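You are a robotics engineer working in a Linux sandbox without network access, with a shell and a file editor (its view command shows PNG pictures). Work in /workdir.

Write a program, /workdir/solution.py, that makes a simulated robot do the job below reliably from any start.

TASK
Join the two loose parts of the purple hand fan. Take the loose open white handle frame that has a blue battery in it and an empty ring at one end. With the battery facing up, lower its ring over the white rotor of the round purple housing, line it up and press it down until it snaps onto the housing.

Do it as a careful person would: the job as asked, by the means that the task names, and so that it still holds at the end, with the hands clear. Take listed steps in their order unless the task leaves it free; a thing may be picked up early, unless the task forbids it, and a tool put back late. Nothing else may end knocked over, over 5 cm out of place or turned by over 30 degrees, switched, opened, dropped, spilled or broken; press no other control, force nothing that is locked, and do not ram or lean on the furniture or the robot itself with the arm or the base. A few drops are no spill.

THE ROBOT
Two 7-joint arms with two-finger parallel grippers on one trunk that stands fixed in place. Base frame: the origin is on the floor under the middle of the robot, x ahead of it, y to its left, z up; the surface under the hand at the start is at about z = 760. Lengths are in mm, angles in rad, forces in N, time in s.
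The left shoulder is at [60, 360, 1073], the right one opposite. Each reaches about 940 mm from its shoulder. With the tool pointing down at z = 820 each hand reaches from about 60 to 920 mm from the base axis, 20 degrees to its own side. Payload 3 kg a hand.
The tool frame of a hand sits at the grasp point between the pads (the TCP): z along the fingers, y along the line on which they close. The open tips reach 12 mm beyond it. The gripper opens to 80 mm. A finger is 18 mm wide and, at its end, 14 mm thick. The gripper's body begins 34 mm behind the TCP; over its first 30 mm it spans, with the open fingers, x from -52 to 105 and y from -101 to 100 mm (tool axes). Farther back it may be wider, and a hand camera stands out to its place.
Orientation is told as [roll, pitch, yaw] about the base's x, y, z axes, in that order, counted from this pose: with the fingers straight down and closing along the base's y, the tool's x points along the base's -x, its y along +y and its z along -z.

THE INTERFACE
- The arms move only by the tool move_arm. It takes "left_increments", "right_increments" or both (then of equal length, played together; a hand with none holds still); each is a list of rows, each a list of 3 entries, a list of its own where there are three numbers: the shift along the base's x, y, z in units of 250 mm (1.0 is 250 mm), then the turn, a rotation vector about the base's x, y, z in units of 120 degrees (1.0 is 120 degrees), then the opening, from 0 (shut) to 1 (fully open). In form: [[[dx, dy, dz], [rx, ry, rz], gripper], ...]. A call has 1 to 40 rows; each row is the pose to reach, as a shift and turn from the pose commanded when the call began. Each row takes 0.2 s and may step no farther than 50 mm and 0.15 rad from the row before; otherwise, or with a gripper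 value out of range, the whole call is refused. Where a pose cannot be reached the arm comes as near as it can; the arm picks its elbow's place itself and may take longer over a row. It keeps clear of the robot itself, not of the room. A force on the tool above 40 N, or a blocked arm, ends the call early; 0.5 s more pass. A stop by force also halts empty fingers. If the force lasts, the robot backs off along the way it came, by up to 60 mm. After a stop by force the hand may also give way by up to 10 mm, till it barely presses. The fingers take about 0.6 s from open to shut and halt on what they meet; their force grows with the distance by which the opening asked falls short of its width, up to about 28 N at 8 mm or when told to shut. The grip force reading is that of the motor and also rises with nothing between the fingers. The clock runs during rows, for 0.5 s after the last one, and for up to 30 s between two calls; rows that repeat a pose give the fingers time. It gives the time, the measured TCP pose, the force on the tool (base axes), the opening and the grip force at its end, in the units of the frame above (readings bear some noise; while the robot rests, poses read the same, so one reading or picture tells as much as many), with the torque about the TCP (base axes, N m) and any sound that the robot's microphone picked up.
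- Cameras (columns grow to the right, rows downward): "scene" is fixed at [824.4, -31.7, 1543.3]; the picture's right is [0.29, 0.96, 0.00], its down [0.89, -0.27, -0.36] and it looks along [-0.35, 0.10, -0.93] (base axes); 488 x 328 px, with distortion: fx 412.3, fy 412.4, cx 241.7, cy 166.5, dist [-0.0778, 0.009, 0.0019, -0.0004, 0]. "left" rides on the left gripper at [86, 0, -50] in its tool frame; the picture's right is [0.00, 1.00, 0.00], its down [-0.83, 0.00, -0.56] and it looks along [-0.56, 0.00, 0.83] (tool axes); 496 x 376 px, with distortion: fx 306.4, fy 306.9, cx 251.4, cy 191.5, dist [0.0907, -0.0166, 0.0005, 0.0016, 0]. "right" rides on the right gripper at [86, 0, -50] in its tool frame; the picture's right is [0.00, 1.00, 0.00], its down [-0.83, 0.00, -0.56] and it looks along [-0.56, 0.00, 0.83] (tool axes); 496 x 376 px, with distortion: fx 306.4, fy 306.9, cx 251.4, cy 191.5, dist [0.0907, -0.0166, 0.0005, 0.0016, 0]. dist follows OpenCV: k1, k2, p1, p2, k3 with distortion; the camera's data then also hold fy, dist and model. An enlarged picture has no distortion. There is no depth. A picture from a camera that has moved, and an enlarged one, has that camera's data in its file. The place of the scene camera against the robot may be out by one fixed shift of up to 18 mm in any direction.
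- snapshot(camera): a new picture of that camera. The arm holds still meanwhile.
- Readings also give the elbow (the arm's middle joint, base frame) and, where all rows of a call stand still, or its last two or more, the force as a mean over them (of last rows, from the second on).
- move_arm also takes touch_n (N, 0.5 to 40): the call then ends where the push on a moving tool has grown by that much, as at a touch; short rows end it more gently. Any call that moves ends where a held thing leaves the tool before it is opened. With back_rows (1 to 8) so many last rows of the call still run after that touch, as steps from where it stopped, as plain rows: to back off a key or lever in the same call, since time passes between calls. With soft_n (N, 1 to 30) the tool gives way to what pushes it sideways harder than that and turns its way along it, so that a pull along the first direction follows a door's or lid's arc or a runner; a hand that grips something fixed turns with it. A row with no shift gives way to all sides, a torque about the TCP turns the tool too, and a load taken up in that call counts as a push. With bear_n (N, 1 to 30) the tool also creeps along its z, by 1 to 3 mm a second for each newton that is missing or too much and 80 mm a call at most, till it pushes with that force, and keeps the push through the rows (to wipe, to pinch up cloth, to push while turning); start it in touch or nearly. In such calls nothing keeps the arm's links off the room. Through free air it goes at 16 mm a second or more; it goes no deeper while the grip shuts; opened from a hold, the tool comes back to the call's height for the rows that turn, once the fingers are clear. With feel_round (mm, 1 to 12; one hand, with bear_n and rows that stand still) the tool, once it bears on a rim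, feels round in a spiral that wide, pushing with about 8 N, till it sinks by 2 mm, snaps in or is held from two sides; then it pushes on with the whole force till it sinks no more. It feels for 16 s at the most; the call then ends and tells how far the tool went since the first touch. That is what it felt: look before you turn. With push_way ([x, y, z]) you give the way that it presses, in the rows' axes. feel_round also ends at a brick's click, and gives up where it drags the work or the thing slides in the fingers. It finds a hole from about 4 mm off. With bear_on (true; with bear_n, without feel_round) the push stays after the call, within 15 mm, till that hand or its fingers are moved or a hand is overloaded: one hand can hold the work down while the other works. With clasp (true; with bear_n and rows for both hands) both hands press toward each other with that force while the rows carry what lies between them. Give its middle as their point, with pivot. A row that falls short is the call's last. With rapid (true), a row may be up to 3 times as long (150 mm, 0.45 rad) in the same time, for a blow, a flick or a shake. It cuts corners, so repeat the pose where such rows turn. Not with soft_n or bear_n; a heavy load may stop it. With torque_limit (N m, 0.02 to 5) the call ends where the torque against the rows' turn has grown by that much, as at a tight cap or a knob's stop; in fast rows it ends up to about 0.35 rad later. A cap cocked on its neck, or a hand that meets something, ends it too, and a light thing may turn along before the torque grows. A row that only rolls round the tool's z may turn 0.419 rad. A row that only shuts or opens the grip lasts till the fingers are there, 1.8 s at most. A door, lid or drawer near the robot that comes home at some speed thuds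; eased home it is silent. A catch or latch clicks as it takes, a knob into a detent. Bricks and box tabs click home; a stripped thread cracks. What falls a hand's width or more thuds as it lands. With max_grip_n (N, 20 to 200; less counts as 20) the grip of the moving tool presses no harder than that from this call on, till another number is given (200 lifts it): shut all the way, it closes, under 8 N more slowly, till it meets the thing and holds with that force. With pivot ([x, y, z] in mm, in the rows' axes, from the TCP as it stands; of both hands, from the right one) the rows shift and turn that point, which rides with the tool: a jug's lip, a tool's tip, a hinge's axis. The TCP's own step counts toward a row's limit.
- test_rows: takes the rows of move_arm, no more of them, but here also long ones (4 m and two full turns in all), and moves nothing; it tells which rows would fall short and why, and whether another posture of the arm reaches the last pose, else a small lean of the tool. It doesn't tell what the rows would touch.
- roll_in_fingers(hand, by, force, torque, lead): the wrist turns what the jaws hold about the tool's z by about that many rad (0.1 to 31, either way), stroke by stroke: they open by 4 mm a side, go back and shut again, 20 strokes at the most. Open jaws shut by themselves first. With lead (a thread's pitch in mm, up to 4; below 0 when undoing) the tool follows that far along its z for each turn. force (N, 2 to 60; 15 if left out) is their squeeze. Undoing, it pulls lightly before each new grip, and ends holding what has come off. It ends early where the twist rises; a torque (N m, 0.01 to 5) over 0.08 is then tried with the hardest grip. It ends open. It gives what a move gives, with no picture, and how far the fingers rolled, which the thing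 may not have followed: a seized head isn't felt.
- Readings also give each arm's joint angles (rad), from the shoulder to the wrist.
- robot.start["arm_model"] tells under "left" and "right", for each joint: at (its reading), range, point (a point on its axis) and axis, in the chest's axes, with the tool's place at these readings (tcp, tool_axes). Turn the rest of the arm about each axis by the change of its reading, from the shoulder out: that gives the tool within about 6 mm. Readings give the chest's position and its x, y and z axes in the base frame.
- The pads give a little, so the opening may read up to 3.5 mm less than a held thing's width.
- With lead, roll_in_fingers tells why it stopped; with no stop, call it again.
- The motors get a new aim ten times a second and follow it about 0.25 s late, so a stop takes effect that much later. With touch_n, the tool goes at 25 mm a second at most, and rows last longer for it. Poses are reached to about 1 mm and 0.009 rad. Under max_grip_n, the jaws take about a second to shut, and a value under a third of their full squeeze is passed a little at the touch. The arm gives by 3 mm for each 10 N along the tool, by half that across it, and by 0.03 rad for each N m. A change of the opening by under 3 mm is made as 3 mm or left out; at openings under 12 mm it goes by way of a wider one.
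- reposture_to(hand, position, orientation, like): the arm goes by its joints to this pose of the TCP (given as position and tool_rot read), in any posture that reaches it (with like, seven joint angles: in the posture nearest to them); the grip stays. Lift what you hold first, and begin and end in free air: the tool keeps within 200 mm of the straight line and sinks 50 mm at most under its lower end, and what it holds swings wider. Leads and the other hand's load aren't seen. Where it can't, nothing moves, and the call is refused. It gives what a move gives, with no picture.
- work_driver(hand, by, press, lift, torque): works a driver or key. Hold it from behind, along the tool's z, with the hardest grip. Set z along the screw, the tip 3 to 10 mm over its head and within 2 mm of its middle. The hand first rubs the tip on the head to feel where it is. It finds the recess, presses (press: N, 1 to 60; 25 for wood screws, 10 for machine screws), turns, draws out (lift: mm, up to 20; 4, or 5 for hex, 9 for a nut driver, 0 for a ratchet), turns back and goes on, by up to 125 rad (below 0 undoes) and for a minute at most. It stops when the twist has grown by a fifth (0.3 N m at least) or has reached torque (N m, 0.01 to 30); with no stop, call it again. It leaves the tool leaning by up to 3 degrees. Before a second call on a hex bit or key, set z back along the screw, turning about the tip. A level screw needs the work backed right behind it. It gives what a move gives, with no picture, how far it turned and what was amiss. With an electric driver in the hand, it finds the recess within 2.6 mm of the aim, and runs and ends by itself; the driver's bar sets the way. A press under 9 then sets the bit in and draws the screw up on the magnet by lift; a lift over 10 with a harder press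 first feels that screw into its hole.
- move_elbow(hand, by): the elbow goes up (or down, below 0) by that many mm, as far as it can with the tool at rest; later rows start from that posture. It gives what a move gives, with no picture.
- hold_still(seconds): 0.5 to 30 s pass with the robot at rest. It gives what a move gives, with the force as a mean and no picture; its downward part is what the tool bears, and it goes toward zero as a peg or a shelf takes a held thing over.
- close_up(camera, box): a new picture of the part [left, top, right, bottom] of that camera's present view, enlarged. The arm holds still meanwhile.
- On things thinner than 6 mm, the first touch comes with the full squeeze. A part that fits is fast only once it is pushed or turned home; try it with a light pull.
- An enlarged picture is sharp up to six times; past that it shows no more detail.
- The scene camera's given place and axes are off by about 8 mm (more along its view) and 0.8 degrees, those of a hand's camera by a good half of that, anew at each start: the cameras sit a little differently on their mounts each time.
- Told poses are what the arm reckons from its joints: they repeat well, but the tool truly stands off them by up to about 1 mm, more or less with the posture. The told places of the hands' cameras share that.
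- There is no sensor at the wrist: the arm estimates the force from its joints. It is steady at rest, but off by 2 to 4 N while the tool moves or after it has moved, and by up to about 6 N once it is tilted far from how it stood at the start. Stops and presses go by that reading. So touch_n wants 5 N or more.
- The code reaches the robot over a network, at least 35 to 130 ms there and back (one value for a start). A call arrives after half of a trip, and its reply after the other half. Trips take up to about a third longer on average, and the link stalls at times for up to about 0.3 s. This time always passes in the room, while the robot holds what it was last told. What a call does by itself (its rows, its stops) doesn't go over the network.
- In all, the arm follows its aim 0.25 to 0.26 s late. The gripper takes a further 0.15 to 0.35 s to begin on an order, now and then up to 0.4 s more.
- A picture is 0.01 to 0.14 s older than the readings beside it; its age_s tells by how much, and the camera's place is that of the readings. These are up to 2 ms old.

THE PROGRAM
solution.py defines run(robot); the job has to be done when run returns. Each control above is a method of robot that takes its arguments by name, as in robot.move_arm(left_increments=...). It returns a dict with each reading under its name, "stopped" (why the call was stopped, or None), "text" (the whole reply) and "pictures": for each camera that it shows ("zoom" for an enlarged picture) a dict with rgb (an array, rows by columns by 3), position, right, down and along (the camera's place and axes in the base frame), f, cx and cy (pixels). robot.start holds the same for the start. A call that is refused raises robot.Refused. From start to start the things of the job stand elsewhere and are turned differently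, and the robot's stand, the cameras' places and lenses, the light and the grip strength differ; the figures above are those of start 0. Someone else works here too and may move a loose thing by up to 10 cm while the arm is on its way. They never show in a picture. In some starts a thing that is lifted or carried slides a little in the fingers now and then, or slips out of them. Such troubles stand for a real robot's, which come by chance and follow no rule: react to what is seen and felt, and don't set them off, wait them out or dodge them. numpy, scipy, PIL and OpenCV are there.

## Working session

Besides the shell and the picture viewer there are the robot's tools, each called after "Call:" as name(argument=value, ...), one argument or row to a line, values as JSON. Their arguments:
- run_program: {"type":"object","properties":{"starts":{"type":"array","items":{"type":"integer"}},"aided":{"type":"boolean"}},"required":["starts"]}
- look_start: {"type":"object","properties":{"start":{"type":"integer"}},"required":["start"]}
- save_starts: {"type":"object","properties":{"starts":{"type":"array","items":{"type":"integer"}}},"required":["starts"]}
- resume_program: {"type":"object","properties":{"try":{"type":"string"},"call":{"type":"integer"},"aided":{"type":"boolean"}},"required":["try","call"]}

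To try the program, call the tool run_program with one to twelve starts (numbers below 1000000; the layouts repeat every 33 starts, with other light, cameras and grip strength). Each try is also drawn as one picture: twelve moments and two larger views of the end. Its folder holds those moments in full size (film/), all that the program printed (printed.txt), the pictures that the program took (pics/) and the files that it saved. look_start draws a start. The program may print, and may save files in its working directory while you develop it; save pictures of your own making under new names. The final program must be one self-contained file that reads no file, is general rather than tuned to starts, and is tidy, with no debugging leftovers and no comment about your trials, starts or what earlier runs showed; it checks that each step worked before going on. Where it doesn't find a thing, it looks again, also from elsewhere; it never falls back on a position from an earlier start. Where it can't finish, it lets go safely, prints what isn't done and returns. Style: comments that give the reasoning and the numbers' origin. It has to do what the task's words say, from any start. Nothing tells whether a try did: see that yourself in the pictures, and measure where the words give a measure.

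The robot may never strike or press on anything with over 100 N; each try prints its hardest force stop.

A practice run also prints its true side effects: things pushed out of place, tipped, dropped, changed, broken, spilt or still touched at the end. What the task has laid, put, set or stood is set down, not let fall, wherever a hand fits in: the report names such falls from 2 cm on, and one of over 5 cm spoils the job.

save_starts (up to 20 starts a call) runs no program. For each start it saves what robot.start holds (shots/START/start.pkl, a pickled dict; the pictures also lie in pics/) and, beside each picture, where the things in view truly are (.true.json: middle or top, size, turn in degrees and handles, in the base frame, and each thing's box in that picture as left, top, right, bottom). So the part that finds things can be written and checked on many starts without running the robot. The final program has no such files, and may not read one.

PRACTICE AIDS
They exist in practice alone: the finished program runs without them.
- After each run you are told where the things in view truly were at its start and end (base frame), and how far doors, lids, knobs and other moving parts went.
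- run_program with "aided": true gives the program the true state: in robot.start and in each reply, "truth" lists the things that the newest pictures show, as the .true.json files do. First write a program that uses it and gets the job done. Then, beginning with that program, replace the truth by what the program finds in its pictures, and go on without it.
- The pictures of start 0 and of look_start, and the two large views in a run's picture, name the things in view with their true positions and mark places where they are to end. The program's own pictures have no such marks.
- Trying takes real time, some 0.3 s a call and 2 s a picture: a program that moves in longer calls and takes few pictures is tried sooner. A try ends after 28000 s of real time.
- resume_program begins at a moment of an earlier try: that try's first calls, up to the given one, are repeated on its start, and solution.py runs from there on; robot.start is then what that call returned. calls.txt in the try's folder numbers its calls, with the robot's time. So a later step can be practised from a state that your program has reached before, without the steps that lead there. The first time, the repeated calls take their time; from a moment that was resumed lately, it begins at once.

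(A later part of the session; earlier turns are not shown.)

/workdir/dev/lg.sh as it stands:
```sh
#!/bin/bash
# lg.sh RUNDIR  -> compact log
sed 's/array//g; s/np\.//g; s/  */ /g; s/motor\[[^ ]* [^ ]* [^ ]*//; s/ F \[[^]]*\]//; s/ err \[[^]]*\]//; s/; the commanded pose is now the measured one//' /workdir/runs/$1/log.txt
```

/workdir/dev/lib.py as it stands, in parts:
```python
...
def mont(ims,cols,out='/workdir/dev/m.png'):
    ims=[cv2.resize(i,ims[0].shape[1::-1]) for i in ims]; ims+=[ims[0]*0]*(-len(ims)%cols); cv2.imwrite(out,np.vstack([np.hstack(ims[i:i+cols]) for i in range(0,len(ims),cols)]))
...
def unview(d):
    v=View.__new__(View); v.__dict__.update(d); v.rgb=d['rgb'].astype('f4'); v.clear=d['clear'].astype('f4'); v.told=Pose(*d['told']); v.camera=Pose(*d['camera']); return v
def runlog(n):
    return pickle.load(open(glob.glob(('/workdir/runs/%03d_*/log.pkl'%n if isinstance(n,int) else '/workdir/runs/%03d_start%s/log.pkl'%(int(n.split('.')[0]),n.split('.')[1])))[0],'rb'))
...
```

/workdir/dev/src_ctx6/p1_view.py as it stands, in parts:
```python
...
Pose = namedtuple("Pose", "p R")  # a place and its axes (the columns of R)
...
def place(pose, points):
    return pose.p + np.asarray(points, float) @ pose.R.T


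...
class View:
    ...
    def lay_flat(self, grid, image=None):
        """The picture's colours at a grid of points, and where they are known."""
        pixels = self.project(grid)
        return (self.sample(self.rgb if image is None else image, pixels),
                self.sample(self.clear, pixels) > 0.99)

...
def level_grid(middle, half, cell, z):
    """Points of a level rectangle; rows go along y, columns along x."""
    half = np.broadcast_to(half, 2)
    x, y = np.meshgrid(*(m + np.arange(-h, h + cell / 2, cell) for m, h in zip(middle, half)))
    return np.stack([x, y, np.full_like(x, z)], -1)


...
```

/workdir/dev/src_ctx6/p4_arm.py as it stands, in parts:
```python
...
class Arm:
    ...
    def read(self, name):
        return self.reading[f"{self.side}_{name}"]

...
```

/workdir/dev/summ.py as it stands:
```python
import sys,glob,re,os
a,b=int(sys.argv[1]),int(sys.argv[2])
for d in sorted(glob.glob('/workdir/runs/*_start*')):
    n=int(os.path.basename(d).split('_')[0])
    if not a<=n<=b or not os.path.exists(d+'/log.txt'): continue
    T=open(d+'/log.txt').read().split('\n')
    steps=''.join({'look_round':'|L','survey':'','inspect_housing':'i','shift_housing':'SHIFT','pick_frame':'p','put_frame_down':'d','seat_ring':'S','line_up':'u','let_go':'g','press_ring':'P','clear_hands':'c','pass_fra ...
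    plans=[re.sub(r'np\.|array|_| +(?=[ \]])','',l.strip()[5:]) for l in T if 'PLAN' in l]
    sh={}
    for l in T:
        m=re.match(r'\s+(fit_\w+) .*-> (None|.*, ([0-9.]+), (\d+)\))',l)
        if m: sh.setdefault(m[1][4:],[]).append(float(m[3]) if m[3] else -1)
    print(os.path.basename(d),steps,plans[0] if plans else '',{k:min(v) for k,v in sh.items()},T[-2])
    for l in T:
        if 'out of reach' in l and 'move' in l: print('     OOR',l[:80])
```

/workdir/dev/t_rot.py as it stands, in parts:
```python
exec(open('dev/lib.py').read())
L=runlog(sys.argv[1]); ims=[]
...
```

```bash
cd /workdir; python dev/summ.py 30 30 | cut -c1-110; dev/lg.sh 030_start32 | cut -c1-170 | grep -v "^ move . [0-9]* .*1070\|^survey" | sed -n 12,100p
```

```text
030_start10 |Lipc|R|Lipc|R|Lipuc|R|Lic (4.9, 'left', 7, True, None) room 0 {'housing': 0.86, 'frame': 0.85, 'h
030_start11 |LiRELAYpdgpuSgvAGAINuSgcPvvc (12.0, 'right', 0, False, None) room 0 {'housing': 0.86, 'frame': 0.
030_start12 |Lic|LiRELAYpdc|R|Lic (30.5, 'right', 7, False, None) room 12 {'housing': 0.91, 'frame': 0.77} end
030_start20 |Lipc|R|Lipc|R|LipuSgPvvc (1.5, 'left', -7, True, None) room 0 {'housing': 0.89, 'frame': 0.91, 'h
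030_start23 |Lipc|R|LipuSgPvvc (0.0, 'right', 0, True, None) room 0 {'housing': 0.87, 'frame': -1, 'held_frame
030_start27 |Lipc|R|Lipuc|RvPvvvvAGAINucdg|LipuSgPvvc (4.3, 'left', 14, True, None) room 0 {'housing': 0.84, '
030_start29 |LiSHIFTic|LiSHIFTiipuSgPvvc (7.7, 'right', 0, True, ('left', ([-1.21, 9.65, 0.]), -20, 0)) room 7
030_start32 |Lipc|R|Lipc|R|LiRELAYc (6.4, 'left', -13, True, None) room 0 {'housing': 0.95, 'frame': 0.89} end
030_start5 |LiRELAYpc|R|LiRELAYpdgpcdg|Lipc|R|LipuSgPvvc (12.0, 'right', 0, False, None) room 0 {'housing': 0.
030_start7 |LiRELAYpdgpugPvvvvAGAINcPvvvvAGAINcPvvc (13.5, 'right', 0, False, None) room 0 {'housing': 0.9, 'f
030_start8 |LiRELAYpdc|R|Lipc|R|LipugPvvc (13.3, 'right', 0, False, None) room 0 {'housing': 0.89, 'frame': 0.
030_start9 |Lipc|R|LipugPvvvvAGAINSgcPvvvvAGAINuScgPvvc (0.0, 'right', 0, True, None) room 0 {'housing': 0.86,
 move l 20 [496.02 518.28 903.53] [-155. -0.33] gap 80.0 q3 0.086 q7 -3.047  handl[501.0, 520.0, 771.0]/-90.0/0 handl[702.0, 491.0, 781.0]/-70.0/7
 move l 6 [496. 520. 852.35] [-180. -1.] gap 80.0 q3 0.096 q7 -3.452  handl[501.0, 520.0, 771.0]/-90.0/0 handl[702.0, 491.0, 781.0]/-70.0/7
 fit_frame guess [552. 520. 760.13 0. 0. 180. ] -> (([ 552.32, 521.61, 760.63, -0. , -0.02, -179.91]), 0.91, 222)
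 learn [ 552.23 521.61 760.17 0. 0. -179.91] L [-0.62 -1.47 3.08 -0.02 -0.01 0. ] R [-0. -0. -0. 0. 0. -0.] table 760.17
 move l 3 [496.23 521.53 807.39] [-179.91 -13. ] gap 46.1 q3 0.059 q7 -3.344  handl[501.0, 520.0, 771.0]/-90.0/0 handl[702.0, 491.0, 781.0]/-70.0/7
 move l 6 [496.23 521.53 777.39] [-179.91 -13. ] gap 46.1 q3 0.052 q7 -3.327  handl[501.0, 520.0, 771.0]/-90.0/0 handl[702.0, 491.0, 781.0]/-70.0/7
 move l 5 [496.23 521.53 777.39] [-179.91 -13. ] gap 33.1 q3 0.052 q7 -3.328  handl[501.0, 521.0, 771.0]/-89.0/0 handl[702.0, 491.0, 781.0]/-70.0/7
carry t 41.7 cpu 10
 move l 20 [479.07 257.71 829.41] [-114.95 -13. ] gap 0.0 q3 0.108 q7 -3.033 stopped in row 7 (left hand): the held thing left the tool  handl[503.0, 450.0, 770.0]/-88.0/
clear_hands t 43.7 cpu 10
 move l 7 [492.4 453.8 870.17] [-162.88 -12.61] gap 0.0 q3 0.134 q7 -3.068  handl[503.0, 450.0, 771.0]/-88.0/0 handl[702.0, 491.0, 781.0]/-70.0/7
recover_frame t 45.6 cpu 10
 move l 20 [ 504.78 446.14 1039.24] [-25.45 12.8 ] gap 80.0 q3 0.276 q7 -0.557  handl[503.0, 450.0, 771.0]/-88.0/0 handl[702.0, 491.0, 781.0]/-70.0/7
 battery (([ 553.98, 453.2 , 760.17, 0. , 0. , -177.51]), 1)
 move l 6 [511.18 449.46 921.54] [ 0. 34.14] gap 80.0 q3 0.307 q7 -0.047  handl[503.0, 450.0, 771.0]/-88.0/0 handl[702.0, 491.0, 781.0]/-70.0/7
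 battery (([ 554.03, 453.21, 760.17, 0. , 0. , -178.41]), 1)
 fit_frame guess [ 554.03 453.21 760.17 0. 0. -178.41] -> (([ 554.51, 452.94, 761.2 , 0.23, -0.21, -177.94]), 0.93, 266)
look_round t 56.8 cpu 13
inspect_housing t 64.8 cpu 13
 move l 8 [537.26 278.5 861.53] [ 0. 34.14] gap 80.0 q3 0.405 q7 0.23  handl[503.0, 450.0, 771.0]/-88.0/0 handl[702.0, 491.0, 781.0]/-70.0/7
 fit_housing guess [494.15 278.5 760.17 0. 0. 0. ] -> (([ 494.04, 280.39, 760.05, -0. , 0.01, -107.21]), 1.0, 196)
 move l 17 [496.35 270.27 872.57] [-75. 10.] gap 80.0 q3 0.536 q7 -0.785  handl[503.0, 450.0, 771.0]/-88.0/0 handl[702.0, 491.0, 781.0]/-70.0/7
 fit_housing guess [ 494.04 280.39 760.05 -0. 0.01 -107.21] -> (([ 493.84, 280.48, 759.8 , -0.05, -0. , -107.37]), 0.95, 194)
 learn [ 494. 280.58 760.17 0. 0. -107.29] L [-0.5 -1.49 2.98 -0.03 -0.01 0. ] R [-0. -0. 0. 0. -0. 0.] table 760.17
 PLAN (6.4, 'left', -13, True, None) room 0
pick_frame t 77.0 cpu 18
 move l 20 [498.1 450.82 890.2 ] [-163.2 -0.6] gap 80.0 q3 0.087 q7 -3.044  handl[503.0, 450.0, 771.0]/-88.0/0 handl[702.0, 491.0, 781.0]/-70.0/7
 move l 4 [498.57 449.19 852.38] [-178. -1.] gap 80.0 q3 0.094 q7 -3.279  handl[503.0, 450.0, 771.0]/-88.0/0 handl[702.0, 491.0, 781.0]/-70.0/7
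 fit_frame guess [ 554.54 451.14 760.17 0. 0. -178. ] -> (([ 554.74, 452.58, 760.55, -0. , -0.03, -178.22]), 0.89, 214)
 learn [ 554.68 452.57 760.19 0. 0. -178.22] L [-0.49 -1.58 3.02 -0.05 -0.01 0. ] R [ 0. -0. -0. 0. 0. 0.] table 760.19
 move l 3 [498.71 450.83 807.41] [-178.22 -13. ] gap 46.1 q3 0.073 q7 -3.218  handl[503.0, 450.0, 771.0]/-88.0/0 handl[702.0, 491.0, 781.0]/-70.0/7
 move l 6 [498.71 450.83 777.41] [-178.22 -13. ] gap 46.1 q3 0.066 q7 -3.203  handl[503.0, 450.0, 771.0]/-88.0/0 handl[702.0, 491.0, 781.0]/-70.0/7
 move l 5 [498.71 450.83 777.41] [-178.22 -13. ] gap 33.1 q3 0.066 q7 -3.204  handl[503.0, 451.0, 771.0]/-88.0/0 handl[702.0, 491.0, 781.0]/-70.0/7
carry t 93.0 cpu 19
 move l 20 [477.63 227.17 832.38] [-107.29 -13. ] gap 0.0 q3 0.19 q7 -2.524 stopped in row 12 (left hand): the held thing left the tool  handl[497.0, 354.0, 771.0]/-67.0/
clear_hands t 95.8 cpu 19
 move l 4 [485.9 319.6 870.19] [-136.45 -12.78] gap 0.0 q3 0.194 q7 -2.517  handl[497.0, 354.0, 771.0]/-67.0/0 handl[702.0, 491.0, 781.0]/-70.0/7
recover_frame t 97.2 cpu 19
 move l 20 [ 505.18 289.06 1063.41] [-19.34 29.27] gap 80.0 q3 0.398 q7 -0.117  handl[497.0, 354.0, 771.0]/-67.0/0
 battery (([ 543.3 , 373.47, 760.19, 0. , 0. , -156.8 ]), -1)
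look_round t 105.4 cpu 19
inspect_housing t 109.7 cpu 19
 move l 8 [535.64 267.42 861.55] [-15. 34.14] gap 80.0 q3 0.37 q7 0.086  handl[497.0, 354.0, 771.0]/-67.0/0 handl[702.0, 491.0, 781.0]/-70.0/7
 fit_housing guess [494. 278.58 760.19 0. 0. 0. ] -> (([ 494.22, 280.46, 760.04, -0. , 0.01, -107.27]), 1.0, 196)
 move l 17 [498.26 285.96 872.59] [60. 10.] gap 80.0 q3 0.3 q7 0.976  handl[497.0, 354.0, 771.0]/-67.0/0 handl[702.0, 491.0, 781.0]/-70.0/7
 fit_housing guess [ 494.22 280.46 760.04 -0. 0.01 -107.27] -> (([ 494.09, 280.04, 760.43, 0.05, 0.03, -107.35]), 0.97, 184)
 learn [ 494.24 280.29 760.06 0. 0. -107.31] L [-0.55 -1.55 3.19 -0.06 -0.01 0. ] R [-0. 0. -0. 0. 0. -0.] table 760.06
 PLAN (15.5, 'left', 14, False, None) room 0
pass_frame_on t 116.7 cpu 23
 REST None
clear_hands t 116.7 cpu 23
 move l 11 [ 576.73 548.11 1030.06] [20. 0.] gap 80.0 q3 0.024 q7 -0.003  handl[702.0, 491.0, 781.0]/-70.0/7 handl[497.0, 354.0, 771.0]/-67.0/0
end t 123.2 cpu 23
```

View /workdir/runs/030_start32/film.png

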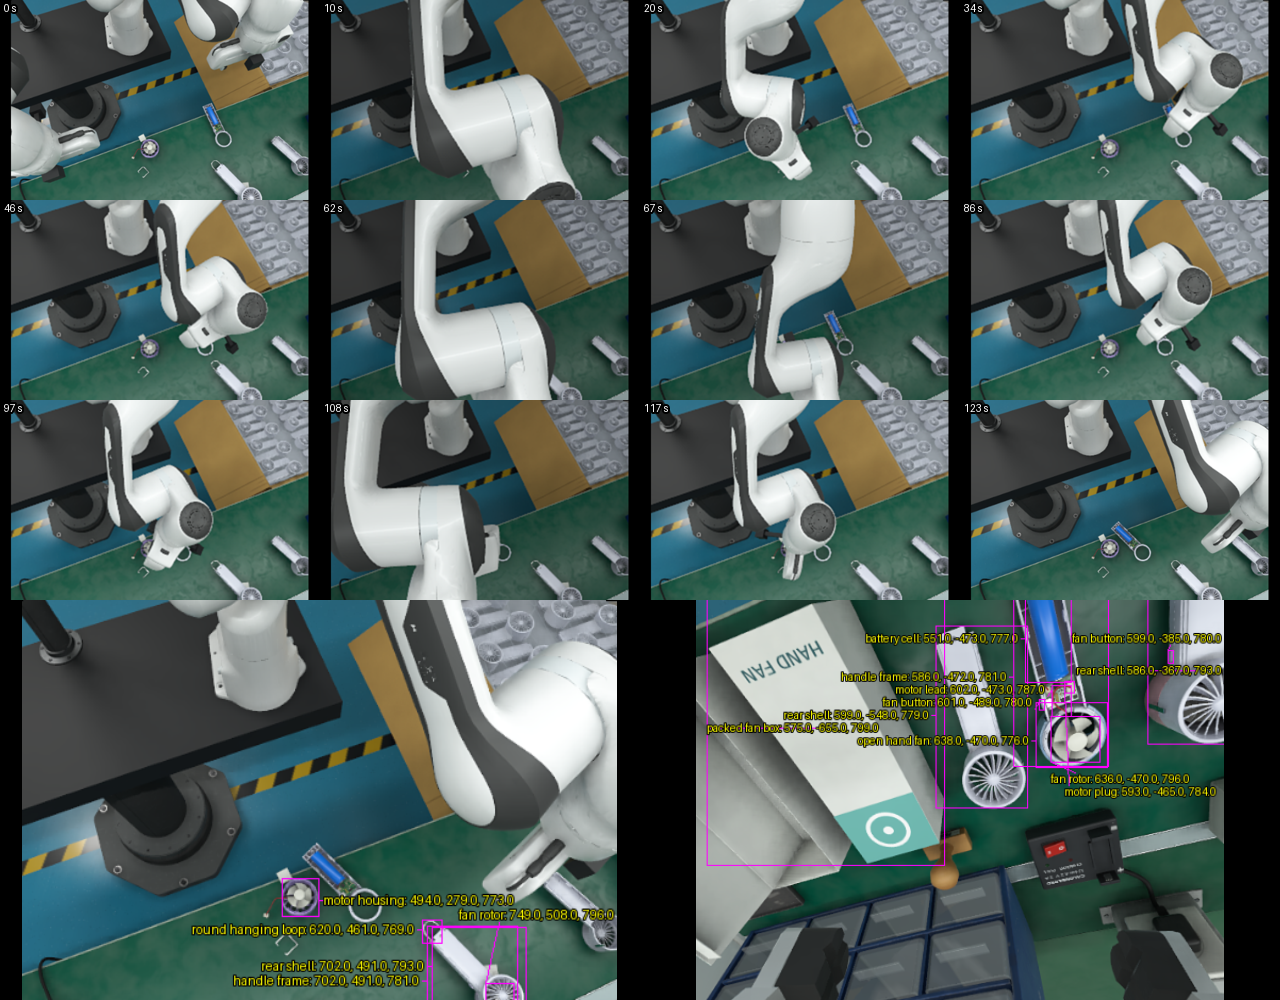

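```bash
cd /workdir && for s in 10 12; do echo == $s; dev/lg.sh 030_start$s | cut -c1-150 | grep -v "^ move . [0-9]* .*1070\|^survey" | grep -A14 EXPERIMENT; done; dev/lg.sh 030_start12 | cut -c1-150 | head -30
cat > dev/t_bat.py <<'E'
exec(open('dev/lib.py').read())
ims=[]
for n in sys.argv[1:]:
    L=runlog(n); B=[e for e in L if e[0]=='battery']
    for e in B[-3:]:
        v=unview(e[1]); last=Pose(*e[2]); c=place(last,[60,0,0]); c[2]=775
        g=level_grid(c,130,0.65,775); im=v.lay_flat(g)[0][...,::-1].astype('u1').copy(); cv2.putText(im,n+' '+str(bool(e[4])),(4,16),0,.5,(0,255,255)); ims.append(im)
mont(ims,3)
E
python dev/t_bat.py 30.10 30.12
```

```text
== 10
EXPERIMENT drop [12, 18, 0]
line_up t 177.8 cpu 43
 fit_held_frame guess [ 651.27 -161.05 814.99 0.11 -0.29 -132.49] -> (([ 651.44, -160.69, 815.31, 0.27, 0.04, -132.49]), 0.85, 173)
 fit_housing guess [ 650.61 -161.75 760.27 0. 0. -132.8 ] -> (([ 650.28, -161.76, 759.86, 0. , 0. , -132.87]), 0.88, 91)
 move r 2 [ 611.78 -203.91 830.77] [226.81 -0.04] gap 32.9 q3 0.791 q7 -3.201 ('ring-h', ([ 0.05, 0.08, 55.08, 0.27, -0.01, -0.13]))  handl[615.0, -20
 fit_held_frame guess [ 650.3 -161.85 815.36 0.27 -0.01 -133. ] -> (([ 650.47, -161.88, 815.41, 0.35, 0.08, -133. ]), 0.84, 173)
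 fit_housing guess [ 650.28 -161.76 760.27 0. 0. -132.87] -> (([ 650.36, -161.73, 759.91, 0.01, -0. , -132.88]), 0.86, 95)
 move r 2 [ 616.82 -224.89 830.71] [226.93 -0.12] gap 32.9 q3 0.789 q7 -3.241  handl[620.0, -221.0, 826.0]/-43.0/0
 COOLER ((606.0, -152.0, 762.0), -109.0, 0)
 move r 5 [ 616.82 -224.89 830.71] [226.93 -0.12] gap 60.1 q3 0.789 q7 -3.239  handl[663.0, -256.0, 770.0]/113.0/177
 move r 5 [ 616.82 -224.89 830.71] [226.93 -0.12] gap 0.0 q3 0.789 q7 -3.239  handl[663.0, -256.0, 770.0]/113.0/177
clear_hands t 184.1 cpu 43
 move r 4 [ 616.82 -224.89 870.27] [226.93 -0.12] gap 0.0 q3 0.869 q7 -3.29  handl[663.0, -256.0, 770.0]/113.0/177
 move r 20 [ 596.24 -391.25 996.3 ] [99.83 0. ] gap 80.0 q3 0.775 q7 -1.745  handl[663.0, -256.0, 770.0]/113.0/177
 move r 18 [ 576.83 -548.11 1030.27] [-20. 0.] gap 80.0 q3 0.513 q7 0.021  handl[663.0, -256.0, 770.0]/113.0/177
== 12
EXPERIMENT side [60, 60]
 move l 3 [806.05 72.2 836.21] [-225.31 7. ] gap 33.0 q3 0.607 q7 -3.36  handl[828.0, 50.0, 831.0]/-135.0/0
clear_hands t 110.4 cpu 29
recover_frame t 110.4 cpu 29
 battery None
 battery None
 battery None
 move l 3 [ 766.95 95.81 1031.45] [-210. 34.14] gap 80.1 q3 0.396 q7 -3.246  handl[788.0, 12.0, 770.0]/46.0/180 handl[334.0, -580.0, 781.0]/-131.0/7
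 battery None
look_round t 121.1 cpu 30
 move l 20 [ 654.02 364.43 1030.41] [-73.44 0. ] gap 80.1 q3 -0.079 q7 -1.302  handl[334.0, -580.0, 781.0]/-131.0/7 handl[788.0, 12.0, 770.0]/46.0/180
 move l 14 [ 576.76 548.22 1029.7 ] [20. 0.] gap 80.1 q3 -0.295 q7 -0.017  handl[334.0, -580.0, 781.0]/-131.0/7
inspect_housing t 136.3 cpu 30
 move r 8 [ 874.61 -268.74 861.06] [-120. 34.14] gap 80.1 q3 0.096 q7 1.698 
 fit_housing guess [ 896.17 -231.4 759.7 0. 0. 0. ] -> (([ 894.16, -229.33, 759.56, -0. , 0.01, -175.18]), 0.97, 196)
look_round t None cpu 0
survey t None cpu 1
 move l 11 [ 576.76 548.22 1030. ] [20. 0.] gap 80.1 q3 -0.206 q7 -0.007  handl[334.0, -580.0, 781.0]/-131.0/7
 move r 20 [ 833.73 -285.64 1067.97] [-115.71 29.27] gap 80.1 q3 0.093 q7 1.838 
 move r 2 [ 846.44 -285.34 1070.38] [-120. 34.14] gap 80.1 q3 0.112 q7 1.855 
 move r 3 [ 808.21 -331.58 1070.38] [-120. 34.14] gap 80.1 q3 0.11 q7 1.74 
 move r 3 [ 800.2 -247.11 1070.38] [-120. 34.14] gap 80.1 q3 0.133 q7 1.843 
inspect_housing t 12.2 cpu 1
 move r 8 [ 870.44 -267.34 861.36] [-120. 34.14] gap 80.1 q3 0.141 q7 1.703  handl[828.0, 49.0, 771.0]/-135.0/0
 fit_housing guess [ 892. -230. 760. 0. 0. 0.] -> (([ 891.63, -227.73, 761.27, -0. , 0.01, -175.14]), 0.97, 196)
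 move r 20 [ 852.99 -246.5 870. ] [4.34 0. ] gap 80.1 q3 0.094 q7 0.094 
 move r 20 [ 869.26 -218.11 870. ] [143.25 19.8 ] gap 80.1 q3 0.272 q7 -1.981 
 move r 3 [ 869.23 -216.85 868.74] [150. 22.] gap 80.1 q3 0.276 q7 -2.049 
 fit_housing guess [ 891.63 -227.73 761.27 -0. 0.01 -175.14] -> (([ 896.14, -226.88, 761.1 , 0. , -0.01, -175.01]), 0.92, 196)
 learn [ 894.25 -229.36 760.01 0. 0. -175.07] L [0. 0. 0. 0. 0. 0.] R [ 2.91 0.11 1.18 -0. 0.06 0. ] table 760.01
survey t 29.8 cpu 6
 COOLER ((867.0, -192.0, 762.0), -151.0, 0)
 move r 11 [ 762.39 39.89 1070.39] [165. 34.14] gap 80.1 q3 0.325 q7 -1.915  handl[828.0, 49.0, 771.0]/-135.0/0
 move r 3 [ 746.5 -17.97 1070.39] [165. 34.14] gap 80.1 q3 0.33 q7 -1.908  handl[828.0, 49.0, 771.0]/-135.0/0
 move r 3 [ 704.53 55.77 1070.39] [165. 34.14] gap 80.1 q3 0.344 q7 -1.803  handl[828.0, 49.0, 771.0]/-135.0/0
survey t 36.7 cpu 6
survey t 36.7 cpu 6
survey t 36.7 cpu 9
clear_hands t 36.7 cpu 9
look_round t 36.7 cpu 9
survey t 36.7 cpu 9
 move r 9 [ 852.61 -218.2 1070.39] [165. 34.14] gap 80.1 q3 0.304 q7 -2.281 
 move r 3 [ 818.31 -267.43 1070.39] [165. 34.14] gap 80.1 q3 0.309 q7 -2.306 
 move r 3 [ 803.38 -183.9 1070.39] [165. 34.14] gap 80.1 q3 0.309 q7 -2.159 
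inspect_housing t 45.1 cpu 9
```

View /workdir/dev/m.png

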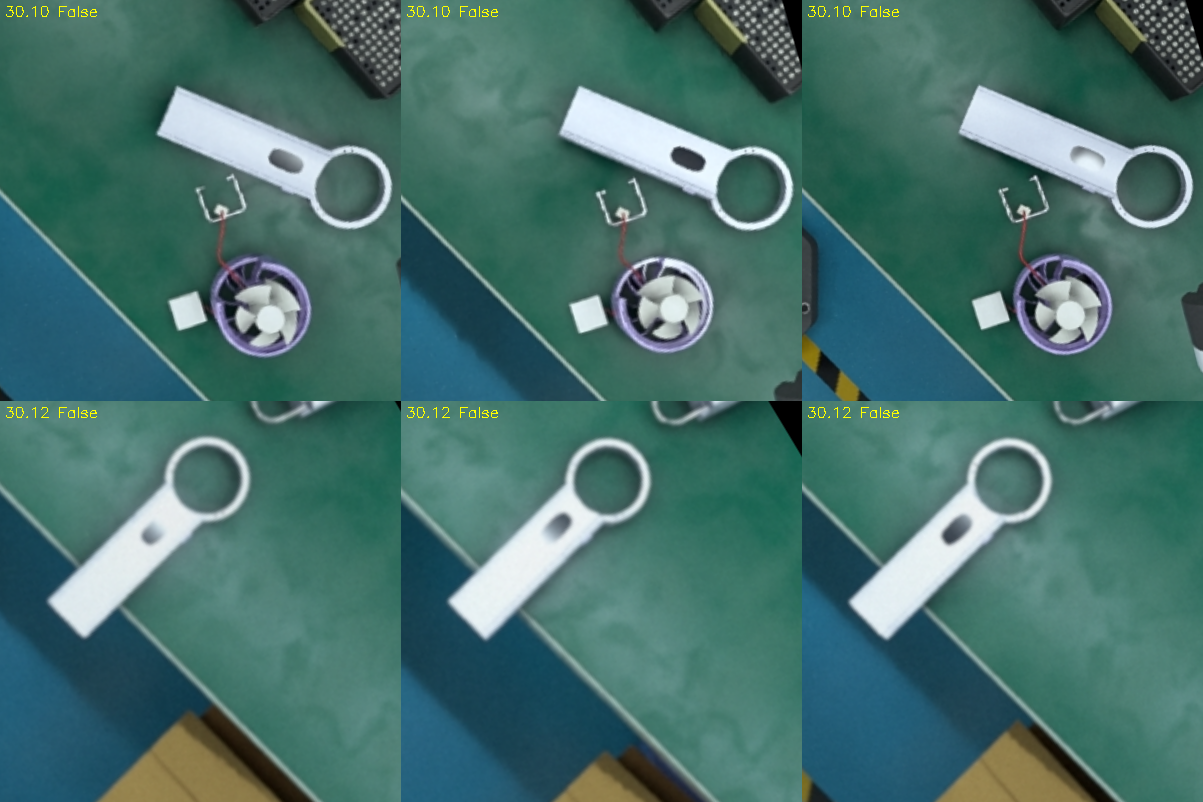

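```bash
cd /workdir && cat > dev/lg2.sh <<'E'
#!/bin/bash
/workdir/dev/lg.sh $1 | sed 's/ q3 [^ ]* q7 [^ ]*//; s/the force on the tool changed.*handl/TOUCH handl/; s/the force on the tool changed.*/TOUCH/; s/ cpu [0-9]*//; s/\.0\b//g; s/guess \[[^]]*\]//; s/ handl\[[^]]*78[01]\]\/-[0-9]*\/7 handl/ handl/' | grep -v "^ move . [0-9]* .*10[37][0-9]\|^survey\|COOLER" | cut -c1-${2:-170}
E
chmod +x dev/lg2.sh; dev/lg2.sh 030_start27 | grep -A75 EXPERIMENT | grep -v "gap 80 "
```

```text
EXPERIMENT drop [0, 0, 0]
line_up t 130.7
 fit_held_frame  -> (([ 715.77, -223.17, 819.29, 0.22, 3.92, 141.45]), 0.97, 160)
 fit_housing  -> (([ 715.55, -222.19, 759.93, -0. , 0. , 141.5 ]), 0.96, 164)
 move l 2 [ 673.55 -186.88 832.07] [-218.56 10.08] gap 33.1 ('ring-h', ([ 0.24, 0.13, 54.88, -0.25, -0.09, 0.03]))  handl[676, -189, 825]/-129/0
 fit_held_frame  -> (([ 715.61, -222.34, 815.15, -0.32, 0.18, 141.53]), 0.97, 166)
 fit_housing  -> (([ 716. , -222.22, 760.2 , -0.01, 0.01, 141.44]), 0.92, 113)
 move l 2 [ 674.07 -186.69 832.22] [-218.65 9.91] gap 33.1 ('ring-h', ([-0.04, 0.18, 54.34, 0.02, -0.23, 0.03]))  handl[676, -189, 825]/-129/1
 move l 5 [ 674.07 -186.69 832.22] [-218.65 9.91] gap 60.1 ('ring-h', ([ 0.02, 0.11, 54.34, 0.02, -0.23, 0.03]))  handl[677, -188, 784]/-129/10
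 move l 5 [ 674.07 -186.69 832.22] [-218.65 9.91] gap 0 ('ring-h', ([ 0.02, 0.11, 54.34, 0.02, -0.23, 0.03]))  handl[677, -188, 784]/-129/10
clear_hands t 137.1
 move l 4 [ 674.07 -186.69 870.13] [-218.65 9.91] gap 0  handl[677, -188, 784]/-129/10
recover_frame t 138.5
 battery (([ 713.61, -223.6 , 760.13, 0. , 0. , 140.39]), -1)
 battery (([ 714.96, -223.78, 760.13, 0. , 0. , 140.19]), 1)
 fit_frame  -> (([ 714.79, -223.76, 773.86, 4.05, -1.61, 140.65]), 0.59, 266)
see_frame_on_housing t 160.2
 fit_frame  -> (([ 716.87, -221.72, 783.13, -0.5 , 8.62, 141.06]), 0.91, 186)
press_ring t 173.3
see_frame_on_housing t 173.3
 fit_frame  -> (([ 717.46, -221. , 783.43, -0.87, 9.1 , 141.13]), 0.97, 186)
 move r 5 [ 716.36 -220.28 827.73] [141.13 0. ] gap 46  handl[677, -188, 784]/-129/10
 move r 3 [ 716.36 -220.28 811.73] [141.13 0. ] gap 46  handl[677, -189, 783]/-129/10
 move r 20 [ 716.36 -220.28 782.16] [141.13 0. ] gap 46 stopped in row 15 (right hand): TOUCH handl[676, -190, 783]/-127/3
 move r 5 [ 716.36 -220.28 832.73] [141.13 0. ] gap 46  handl[677, -190, 780]/-128/7
see_frame_on_housing t 197.1
 fit_frame  -> (([ 718.27, -222.09, 777.53, -0.45, 6.56, 141.78]), 0.97, 186)
 move r 5 [ 717.49 -221.56 827.73] [141.78 0. ] gap 46  handl[677, -190, 780]/-128/7
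 move r 3 [ 717.49 -221.56 811.73] [141.78 0. ] gap 46  handl[677, -190, 780]/-128/7
 move r 20 [ 717.49 -221.56 782.16] [141.78 0. ] gap 46 stopped in row 11 (right hand): TOUCH handl[677, -189, 784]/-131/1
 move r 3 [ 716.9 -221.5 803.6] [141.4 0.29] gap 46.1  handl[675, -188, 784]/-130/0
 FEEL time: 221.8
left_position: [576.6, 548, 1029.9]
left_tool_rot: [0, 0, 0.349]
left_ft_force: [-0.2, -0.5, 0]
left_mean force: [-0.31, -0.33, -0.19]
left_moment: [0.14, -0.14, 0.07]
left_finger_gap: 80
left_grasp_force: 0
left_joint angles: [-0.497, 0.051, 0.15, 2.119, -0.01, 0.974, 0.007]
left_elbow: [151.1, 395.8, 1384.9]
right_position: [715.1, -222.2, 803.1]
right_tool_rot: [-0.002, 
 move r 5 [ 717.49 -221.56 832.73] [141.78 0. ] gap 46  handl[676, -188, 780]/-131/7
see_frame_on_housing t 223.4
 fit_frame  -> (([ 715.25, -221.28, 778.22, -0.36, 7.4 , 139.41]), 0.96, 186)
 move r 5 [ 714.4 -220.62 827.73] [139.41 0. ] gap 46  handl[676, -188, 780]/-131/7
 move r 3 [ 714.4 -220.62 811.73] [139.41 0. ] gap 46  handl[676, -188, 780]/-131/7
 move r 20 [ 714.4 -220.62 782.16] [139.41 0. ] gap 46 stopped in row 11 (right hand): TOUCH handl[677, -187, 784]/-131/1
 move r 3 [ 715.2 -220.8 803.6] [139.29 0.11] gap 46  handl[679, -189, 784]/-129/0
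 FEEL time: 248.2
left_position: [576.7, 547.9, 1029.9]
left_tool_rot: [0, 0, 0.349]
left_ft_force: [-0.3, 0.1, -0.2]
left_mean force: [-0.31, -1.24, -0.46]
left_moment: [0.08, -0.2, 0.13]
left_finger_gap: 80
left_grasp_force: 0.1
left_joint angles: [-0.497, 0.051, 0.15, 2.117, -0.01, 0.974, 0.007]
left_elbow: [151.1, 395.8, 1384.9]
right_position: [714.7, -219.9, 803]
right_tool_rot: [-0.003, 0
 move r 5 [ 714.4 -220.62 832.73] [139.41 0. ] gap 46  handl[679, -191, 780]/-128/7
see_frame_on_housing t 249.8
 fit_frame  -> (([ 719.93, -223.09, 777.91, -0.29, 6.85, 141.51]), 0.97, 186)
```

```bash
cd /workdir && dev/lg2.sh 030_start7 | grep -A62 EXPERIMENT | grep -v "gap 80 " | cut -c1-400; grep -h FEEL runs/030_start7/log.txt | head -2
```

```text
EXPERIMENT misseat [2.5, 0, 0]
 move r 3 [ 533.26 -239.19 794.77] [229.15 -0.73] gap 33.1 ('ring-h', ([ 2.15, -0.21, 19.85, 0.2 , -0.1 , -0.12]))  handl[537, -235, 790]/-41/1
 move r 4 [ 533.28 -239.71 790.83] [229.27 -0.63] gap 33.1 ('ring-h', ([ 2.72, 0.79, 17.53, 0.31, 0.19, -0. ]))  handl[537, -236, 788]/-41/0
let_go t 116.3
 move r 5 [ 533.28 -239.71 790.83] [229.27 -0.63] gap 46.1  handl[537, -236, 782]/-41/9
 move r 6 [ 533.28 -239.71 825.83] [229.27 -0.63] gap 46.1  handl[537, -236, 782]/-41/9
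press_ring t 120
see_frame_on_housing t 120
 fit_frame  -> (([ 572.09, -198.61, 779.24, 0.41, 7.59, -131.67]), 0.94, 186)
 move l 20 [ 575.39 -194.67 870.26] [-87.5 0. ] gap 46  handl[537, -236, 782]/-41/9
 move l 8 [ 571.32 -199.39 827.36] [-131.67 0. ] gap 46  handl[537, -236, 782]/-41/9
 move l 3 [ 571.32 -199.39 811.36] [-131.67 0. ] gap 46  handl[537, -236, 782]/-41/9
 move l 20 [ 571.32 -199.39 781.79] [-131.67 0. ] gap 46.1 stopped in row 14 (left hand): TOUCH handl[538, -238, 788]/-41/0
 move l 5 [ 571.32 -199.39 832.36] [-131.67 0. ] gap 46  handl[538, -236, 781]/-42/10
see_frame_on_housing t 152.4
 fit_frame  -> (([ 573.53, -199.63, 776.92, 2.33, 6.29, -131.97]), 0.95, 186)
 move l 16 [ 572.67 -200.08 827.36] [-131.97 0. ] gap 46  handl[538, -236, 781]/-42/10
 move l 3 [ 572.67 -200.08 811.36] [-131.97 0. ] gap 46  handl[538, -236, 781]/-42/10
 move l 20 [ 572.67 -200.08 781.79] [-131.97 0. ] gap 46 stopped in row 8 (left hand): TOUCH handl[537, -236, 787]/-42/1
 move l 3 [ 573.2 -200.8 807. ] [-132.18 0.29] gap 45.6  handl[546, -244, 788]/-33/1
 FEEL time: 181.7
left_position: [576, -200.1, 806.6]
left_tool_rot: [0, 0.004, -2.32]
left_ft_force: [-2.3, 0.2, 8.1]
left_mean force: [-0.48, 0.59, 7.56]
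left_moment: [-0.25, 0.13, -0.08]
left_finger_gap: 45.6
left_grasp_force: 0.1
left_joint angles: [0.555, 1.075, 0.426, 1.15, -0.45, 1.005, -1.299]
left_elbow: [309, 166.1, 1157.1]
right_position: [576.6, -548.1, 1030.2]
right_tool_rot: [0.004, 
 move l 5 [ 572.67 -200.08 832.36] [-131.97 0. ] gap 46  handl[545, -248, 782]/-27/9
see_frame_on_housing t 183.3
 fit_frame  -> (([ 570.23, -204.03, 778.18, 0.15, 8.07, -135.13]), 0.63, 186)
 move l 16 [ 569.39 -204.83 827.36] [-135.13 0. ] gap 46  handl[545, -248, 782]/-27/9
 move l 3 [ 569.39 -204.83 811.36] [-135.13 0. ] gap 46  handl[545, -248, 782]/-27/9
 move l 20 [ 569.39 -204.83 781.79] [-135.13 0. ] gap 46 stopped in row 6 (left hand): TOUCH handl[547, -247, 785]/-27/3
 move l 3 [ 570.7 -204.7 807.5] [-134.99 -0.29] gap 46.1 stopped in row 3 (left hand): the force on the tool passed its limit at 40 N (the readings are from after the sto
 FEEL time: 207.5
left_position: [565.1, -206.8, 805.5]
left_tool_rot: [0.068, 0.017, -2.347]
left_ft_force: [-1.6, 1.7, 3.4]
left_mean force: [-0.49, 2.35, 8.54]
left_moment: [-0.06, 0.15, -0.04]
left_finger_gap: 46.1
left_grasp_force: 0.2
left_joint angles: [0.572, 1.019, 0.393, 1.265, -0.463, 0.874, -1.278]
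left_elbow: [303.1, 166.1, 1174]
right_position: [576.8, -548.2, 1030]
right_tool_rot: [0.
 move l 5 [ 569.39 -204.83 832.36] [-135.13 0. ] gap 46  handl[548, -255, 782]/-19/9
see_frame_on_housing t 209.1
 fit_frame  -> (([ 567.08, -207.62, 778.26, -0.05, 10.67, -137.37]), 0.61, 186)
seat_again t 213
  FEEL time: 181.7
  FEEL time: 207.5
```

```bash
cd /workdir && sed -i 's/| grep -v "^ move/| grep -v "^left_\\|^right_\\|^ move/' dev/lg2.sh; dev/lg2.sh 030_start27 | grep -A28 seat_again | grep -v "gap 80 "; echo; dev/lg2.sh 030_start7 | grep -A40 -m1 seat_again | grep -v "gap 80 "; cat runs/030_start27/printed.txt | head -5
```

```text
seat_again t 251.3
 move l 20 [632.91 126.35 938.36] [-116.78 0. ] gap 46 
 move l 17 [ 674.75 -187.27 828.43] [-218.49 20.85] gap 46  handl[679, -191, 780]/-128/7
 move l 2 [ 674.75 -187.27 818.43] [-218.49 20.85] gap 46  handl[679, -191, 780]/-128/7
 move l 6 [ 674.75 -187.27 788.43] [-218.49 20.85] gap 46  handl[679, -191, 780]/-128/7
 move l 5 [ 674.75 -187.27 788.43] [-218.49 20.85] gap 33.1  handl[679, -191, 781]/-128/7
 move l 5 [ 674.75 -187.27 796.43] [-218.49 20.85] gap 33.1 ('ring-h', ([-1.08, -0.18, 25.38, -0.18, 6.85, -0.03]))  handl[679, -191, 788]/-128/7
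 ALONG False
 move l 8 [ 675.12 -187.8 832.77] [-218.47 14. ] gap 33.1 ('ring-h', ([ 0.2 , -0.46, 55.23, -0.47, -0.03, 0.21]))  handl[679, -191, 824]/-128/7
lower_ring t 275.5
line_up t 275.5
 fit_held_frame  -> (([ 719.36, -224.02, 821.15, -0.59, 7.55, 141.66]), 0.96, 156)
 fit_housing  -> (([ 719.22, -223.94, 760.01, -0. , 0.01, 140.69]), 0.93, 166)
clear_hands t 275.5
 REST (([ 723.38, -141.51, 760.13, 0. , 0. , -173.34]), 'left', 14, 56)
put_frame_down t 275.5
carry t 275.5
 move l 10 [ 667.76 -148. 803.02] [-173.34 14. ] gap 33.1  handl[672, -148, 795]/-83/7
 move l 10 [ 667.76 -148. 776.45] [-173.34 14. ] gap 33.1  handl[674, -148, 771]/-83/0
let_go t 281.3
 move l 5 [ 667.76 -148. 776.45] [-173.34 14. ] gap 46.1  handl[673, -148, 771]/-83/0
 move l 6 [ 667.76 -148. 811.45] [-173.34 14. ] gap 46.1  handl[673, -148, 771]/-83/0
 move l 5 [ 667.76 -148. 870.13] [-173.34 14. ] gap 46.1  handl[673, -148, 771]/-83/0
look_round t 287
inspect_housing t 299.5
 fit_housing  -> (([ 720.14, -223.8 , 760.27, 0. , 0.01, 140.86]), 0.93, 196)

seat_again t 213
 move r 20 [ 524.49 -246.85 823.13] [-137.37 10.67] gap 46  handl[548, -255, 782]/-19/9
 move r 2 [ 524.49 -246.85 813.13] [-137.37 10.67] gap 46  handl[548, -255, 782]/-19/9
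 move r 6 [ 524.49 -246.85 783.13] [-137.37 10.67] gap 46 stopped in row 3 (right hand): TOUCH handl[549, -255, 782]/-19/9
clear_hands t 229.4
 move r 6 [ 524.1 -247.1 869.76] [-137.51 10.43] gap 46  handl[549, -255, 782]/-19/9
press_ring t 236.2
see_frame_on_housing t 236.2
 fit_frame  -> (([ 568.04, -206.5 , 777.98, 0.89, 12.42, -136.03]), 0.6, 186)
 move l 20 [ 570.56 -203.46 870.33] [-83.81 0. ] gap 46  handl[549, -255, 782]/-19/9
 move l 10 [ 566.66 -207.65 827.36] [-136.03 0. ] gap 46  handl[549, -255, 782]/-19/9
 move l 3 [ 566.66 -207.65 811.36] [-136.03 0. ] gap 46  handl[548, -255, 782]/-20/9
 move l 20 [ 566.66 -207.65 781.79] [-136.03 0. ] gap 46 stopped in row 13 (left hand): TOUCH handl[550, -254, 786]/-20/3
 move l 5 [ 566.66 -207.65 832.36] [-136.03 0. ] gap 46  handl[549, -257, 782]/-18/9
see_frame_on_housing t 259.7
 fit_frame  -> (([ 565.14, -209.44, 778.48, -0.48, 1.77, -134.25]), 0.64, 186)
 move l 20 [ 569.7 -204.72 870.33] [-82.54 0. ] gap 46  handl[549, -257, 782]/-18/9
 move l 10 [ 565.01 -209.67 827.36] [-134.25 0. ] gap 46  handl[549, -257, 782]/-18/9
 move l 3 [ 565.01 -209.67 811.36] [-134.25 0. ] gap 46  handl[549, -257, 782]/-18/9
 move l 20 [ 565.01 -209.67 781.79] [-134.25 0. ] gap 46 stopped in row 7 (left hand): TOUCH handl[550, -256, 785]/-17/4
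 move l 3 [ 565.6 -209.3 807.7] [-134.19 0.17] gap 46 stopped in row 3 (left hand): the force on the tool passed its limit at 40 N (the readings are from after the stop) 
 FEEL time: 286.1
 move l 5 [ 565.01 -209.67 832.36] [-134.25 0. ] gap 46  handl[551, -260, 782]/-16/9
see_frame_on_housing t 287.8
 fit_frame  -> (([ 566.02, -210.9 , 778.45, 0.37, 9.79, -134.68]), 0.61, 186)
 move r 20 [ 569.19 -329.55 925.77] [123.29 0. ] gap 46  handl[551, -260, 782]/-16/9
 move r 13 [ 564.99 -211.87 827.36] [200.32 0. ] gap 46  handl[551, -260, 782]/-16/9
 move r 3 [ 564.99 -211.87 811.36] [200.32 0. ] gap 46  handl[550, -260, 782]/-16/9
 move r 20 [ 564.99 -211.87 781.79] [200.32 0. ] gap 46 stopped in row 8 (right hand): TOUCH handl[550, -260, 786]/-18/4
 move r 3 [ 566.1 -211.4 806.4] [200.43 0.4 ] gap 46.6  handl[561, -262, 784]/-9/7
 FEEL time: 330.2
Trouble: the left arm was stopped: stopped in row 7 (left hand): the held thing left the tool; the commanded pose is now the measured one.
Trouble: dropped on purpose.
Trouble: the frame has tipped too far in the fingers.
The frame is snapped onto the housing.
```

```bash
cd /workdir && dev/lg2.sh 030_start9 150 | grep -A110 EXPERIMENT | grep -v "gap 80 \|see_frame\|FEEL\|82[0-9].[0-9]*\] \|83[0-9].[0-9]*\] \|811.[0-9]*\] "
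```

```text
EXPERIMENT misseat [0, 0, 8]
 move r 5 [ 740.51 -171.09 794.59] [102.24 -0.36] gap 33.2 ('ring-h', ([-0.65, 0.17, 20.36, 0.67, 0.16, 7.8 ]))  handl[741, -176, 791]/-168/1
 move r 4 [ 740.34 -170.53 790.39] [102.45 -0.53] gap 33.2 ('ring-h', ([-0.12, -0.21, 16.76, 0.16, 0.17, 8.42]))  handl[741, -175, 787]/-167/0
let_go t 104.7
 move r 5 [ 740.34 -170.53 790.39] [102.45 -0.53] gap 46.2  handl[741, -174, 782]/-167/8
press_ring t 108.2
 fit_frame  -> (([ 752.67, -225.12, 779.05, -2.67, 6.19, 93.76]), 0.68, 186)
 move r 20 [ 752.22 -224.25 782.23] [93.76 0. ] gap 46.2 stopped in row 15 (right hand): TOUCH handl[741, -173, 787]/-166/1
 fit_frame  -> (([ 754.09, -224.74, 777.16, -6.04, 5.38, 91.83]), 0.67, 186)
 move r 20 [ 753.19 -223.99 782.23] [91.83 0. ] gap 46.2 stopped in row 8 (right hand): TOUCH handl[742, -172, 786]/-167/3
 move r 3 [ 753.9 -223.9 806.9] [91.79 0.29] gap 45.8  handl[744, -169, 789]/-167/1
 fit_frame  -> (([ 754.66, -221.77, 777.86, -6.6 , 5.52, 91.54]), 0.68, 186)
 move r 20 [ 753.68 -221. 782.23] [91.54 0. ] gap 46 stopped in row 9 (right hand): TOUCH handl[744, -169, 787]/-170/0
 move r 3 [ 754.1 -220.7 805.9] [91.61 -0.23] gap 46.5  handl[751, -166, 787]/-175/4
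 fit_frame  -> (([ 753.4 , -213.98, 780.96, -0.59, 7.68, 87.29]), 0.97, 186)
seat_again t 172.5
 move r 2 [ 755.96 -156.46 818.83] [87.29 7.68] gap 46  handl[755, -161, 782]/178/9
 move r 6 [ 755.96 -156.46 788.83] [87.29 7.68] gap 46  handl[755, -161, 782]/178/9
 move r 5 [ 755.96 -156.46 788.83] [87.29 7.68] gap 33.2  handl[756, -161, 782]/178/9
 move r 5 [ 755.96 -156.46 796.83] [87.29 7.68] gap 33.2 ('ring-h', ([-1.1 , -0.28, 28.76, -0.59, 7.68, 0. ]))  handl[756, -161, 790]/178/9
 ALONG True
 move r 5 [ 755.96 -156.46 788.83] [87.29 7.68] gap 33.2 ('ring-h', ([-0.28, -0.65, 20.86, -0.59, 7.68, 0. ]))  handl[756, -160, 782]/178/9
seat_ring t 182.7
 move r 3 [ 755.34 -157.71 788.58] [87.29 -0. ] gap 33.2 ('ring-h', ([-1.62, -0.78, 17.29, -1. , 0.75, -0. ]))  handl[756, -162, 785]/177/3
 fit_held_frame  -> (([ 754.38, -214.53, 777.8 , -0.66, 2.92, 87.26]), 0.88, 176)
 move r 3 [ 754.35 -156.89 786.8 ] [87.33 -2.92] gap 33.2 ('ring-h', ([-0.11, -0.9 , 14.01, -0.78, -0.06, 0.19]))  handl[756, -161, 785]/177/4
 move r 16 [ 754.35 -156.89 786.8 ] [87.33 -2.92] gap 33.2 ('ring-h', ([ 0.93, -0.13, 12.99, -0.67, -0.29, 0.19]))  handl[755, -160, 784]/177/5
 fit_held_frame  -> (([ 752.83, -212.78, 778.34, -0.53, 4.72, 87.43]), 0.81, 166)
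 move r 3 [ 755.04 -158.22 786.22] [87.2 -7.64] gap 33.2 ('ring-h', ([ 0.44, -0.55, 14.62, -0.64, 0.26, 0.06]))  handl[756, -160, 785]/177/3
 move r 16 [ 755.04 -158.22 786.22] [87.2 -7.64] gap 33.2 ('ring-h', ([ 0.34, -0.6 , 12.95, -0.64, -0.03, -0.11]))  handl[756, -160, 784]/177/5
 fit_held_frame  -> (([ 753.34, -213.16, 778.13, -0.92, 4.57, 87.13]), 0.77, 140)
let_go t 194.1
 move r 5 [ 755.04 -158.22 786.22] [87.2 -7.64] gap 46.2  handl[756, -161, 782]/176/10
clear_hands t 198.4
 move r 5 [ 755.04 -158.22 870.19] [87.2 -7.64] gap 46.2  handl[756, -161, 782]/176/10
press_ring t 200
 fit_frame  -> (([ 752.26, -213.81, 778.85, -5.77, 6.5 , 85.15]), 0.98, 186)
 move r 20 [ 751.5 -212.8 782.23] [85.15 0. ] gap 46 stopped in row 15 (right hand): TOUCH handl[758, -160, 787]/175/0
 fit_frame  -> (([ 752.89, -212.96, 778.51, -6.29, 6.14, 83.96]), 0.98, 186)
 move r 20 [ 752.07 -211.98 782.23] [83.96 0. ] gap 46 stopped in row 9 (right hand): TOUCH handl[758, -159, 787]/174/1
 move r 3 [ 752.9 -212.2 806.5] [83.94 0.11] gap 46  handl[757, -157, 787]/177/0
 fit_frame  -> (([ 753.44, -210.51, 778.61, -5.86, 6.64, 86.92]), 0.96, 186)
 move r 20 [ 752.65 -209.51 782.23] [86.92 0. ] gap 46 stopped in row 8 (right hand): TOUCH handl[757, -156, 787]/175/1
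 move r 3 [ 753.1 -209.8 806.5] [86.8 -0.11] gap 46.4  handl[757, -154, 787]/176/3
 fit_frame  -> (([ 753.72, -207.33, 778.58, -6.45, 6.44, 85.2 ]), 0.97, 186)
seat_again t 264.6
 move r 4 [ 756.79 -150.01 827.6 ] [85.2 6.44] gap 46  handl[757, -155, 782]/176/10
 move r 2 [ 756.79 -150.01 817.6 ] [85.2 6.44] gap 46  handl[757, -155, 782]/176/10
 move r 6 [ 756.79 -150.01 787.6 ] [85.2 6.44] gap 46  handl[757, -155, 782]/176/10
 move r 5 [ 756.79 -150.01 787.6 ] [85.2 6.44] gap 33.2  handl[757, -155, 782]/176/10
 move r 5 [ 756.79 -150.01 795.6 ] [85.2 6.44] gap 33.2 ('ring-h', ([-1.05, -0.84, 26.3 , -6.45, 6.56, -0. ]))  handl[757, -155, 789]/176/10
 ALONG False
lower_ring t 275.1
line_up t 275.1
 fit_held_frame  -> (([ 753.62, -206.68, 813.56, -6.65, 0.61, 84.77]), 0.93, 176)
 fit_housing  -> (([ 751.11, -208.62, 759.36, -0.01, 0.01, 87.5 ]), 0.86, 88)
 fit_held_frame  -> (([ 751.85, -208.77, 815.71, -6.76, -0.07, 87.39]), 0.93, 178)
 fit_housing  -> (([ 750.8 , -208.49, 759.91, -0.01, 0. , 87.51]), 0.89, 88)
 move r 6 [ 751.95 -152.34 805.66] [88.17 -0.58] gap 33.2 ('ring-h', ([-0.16, -1.13, 28.07, -6.64, -0.01, 0.4 ]))  handl[752, -156, 799]/178/7
 move r 3 [ 752.18 -152.17 800.63] [87.77 -0.57] gap 33.2 ('ring-h', ([-0.28, -0.83, 23.33, -6.64, 0.04, -0.12]))  handl[752, -157, 794]/178/7
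 move r 2 [ 752.21 -151.9 797.4 ] [87.88 -0.61] gap 33.2 ('ring-h', ([ 1.11, -0.57, 20.23, -6.64, 0.04, -0.12]))  handl[752, -155, 791]/178/7
seat_ring t 281.6
 move r 6 [ 752.44 -153.03 790.28] [88. -0.66] gap 33.2 ('ring-h', ([ 0.71, -0.95, 16.72, -6.59, 0.45, -0.23]))  handl[753, -155, 787]/178/7
 fit_held_frame  -> (([ 751.71, -207.93, 778.49, -6.05, 3.1 , 86.97]), 0.86, 177)
 move r 3 [ 751.85 -154.55 788.02] [88.54 -3.76] gap 33.2 ('ring-h', ([ 0.68, -1.11, 12.76, -6.14, 0.06, 0.14]))  handl[752, -156, 785]/179/7
 move r 16 [ 751.85 -154.55 788.02] [88.54 -3.76] gap 33.2 ('ring-h', ([-0.88, -2.08, 11.76, -6.14, 0.06, 0.14]))  handl[753, -157, 784]/179/8
 fit_held_frame  -> None
```

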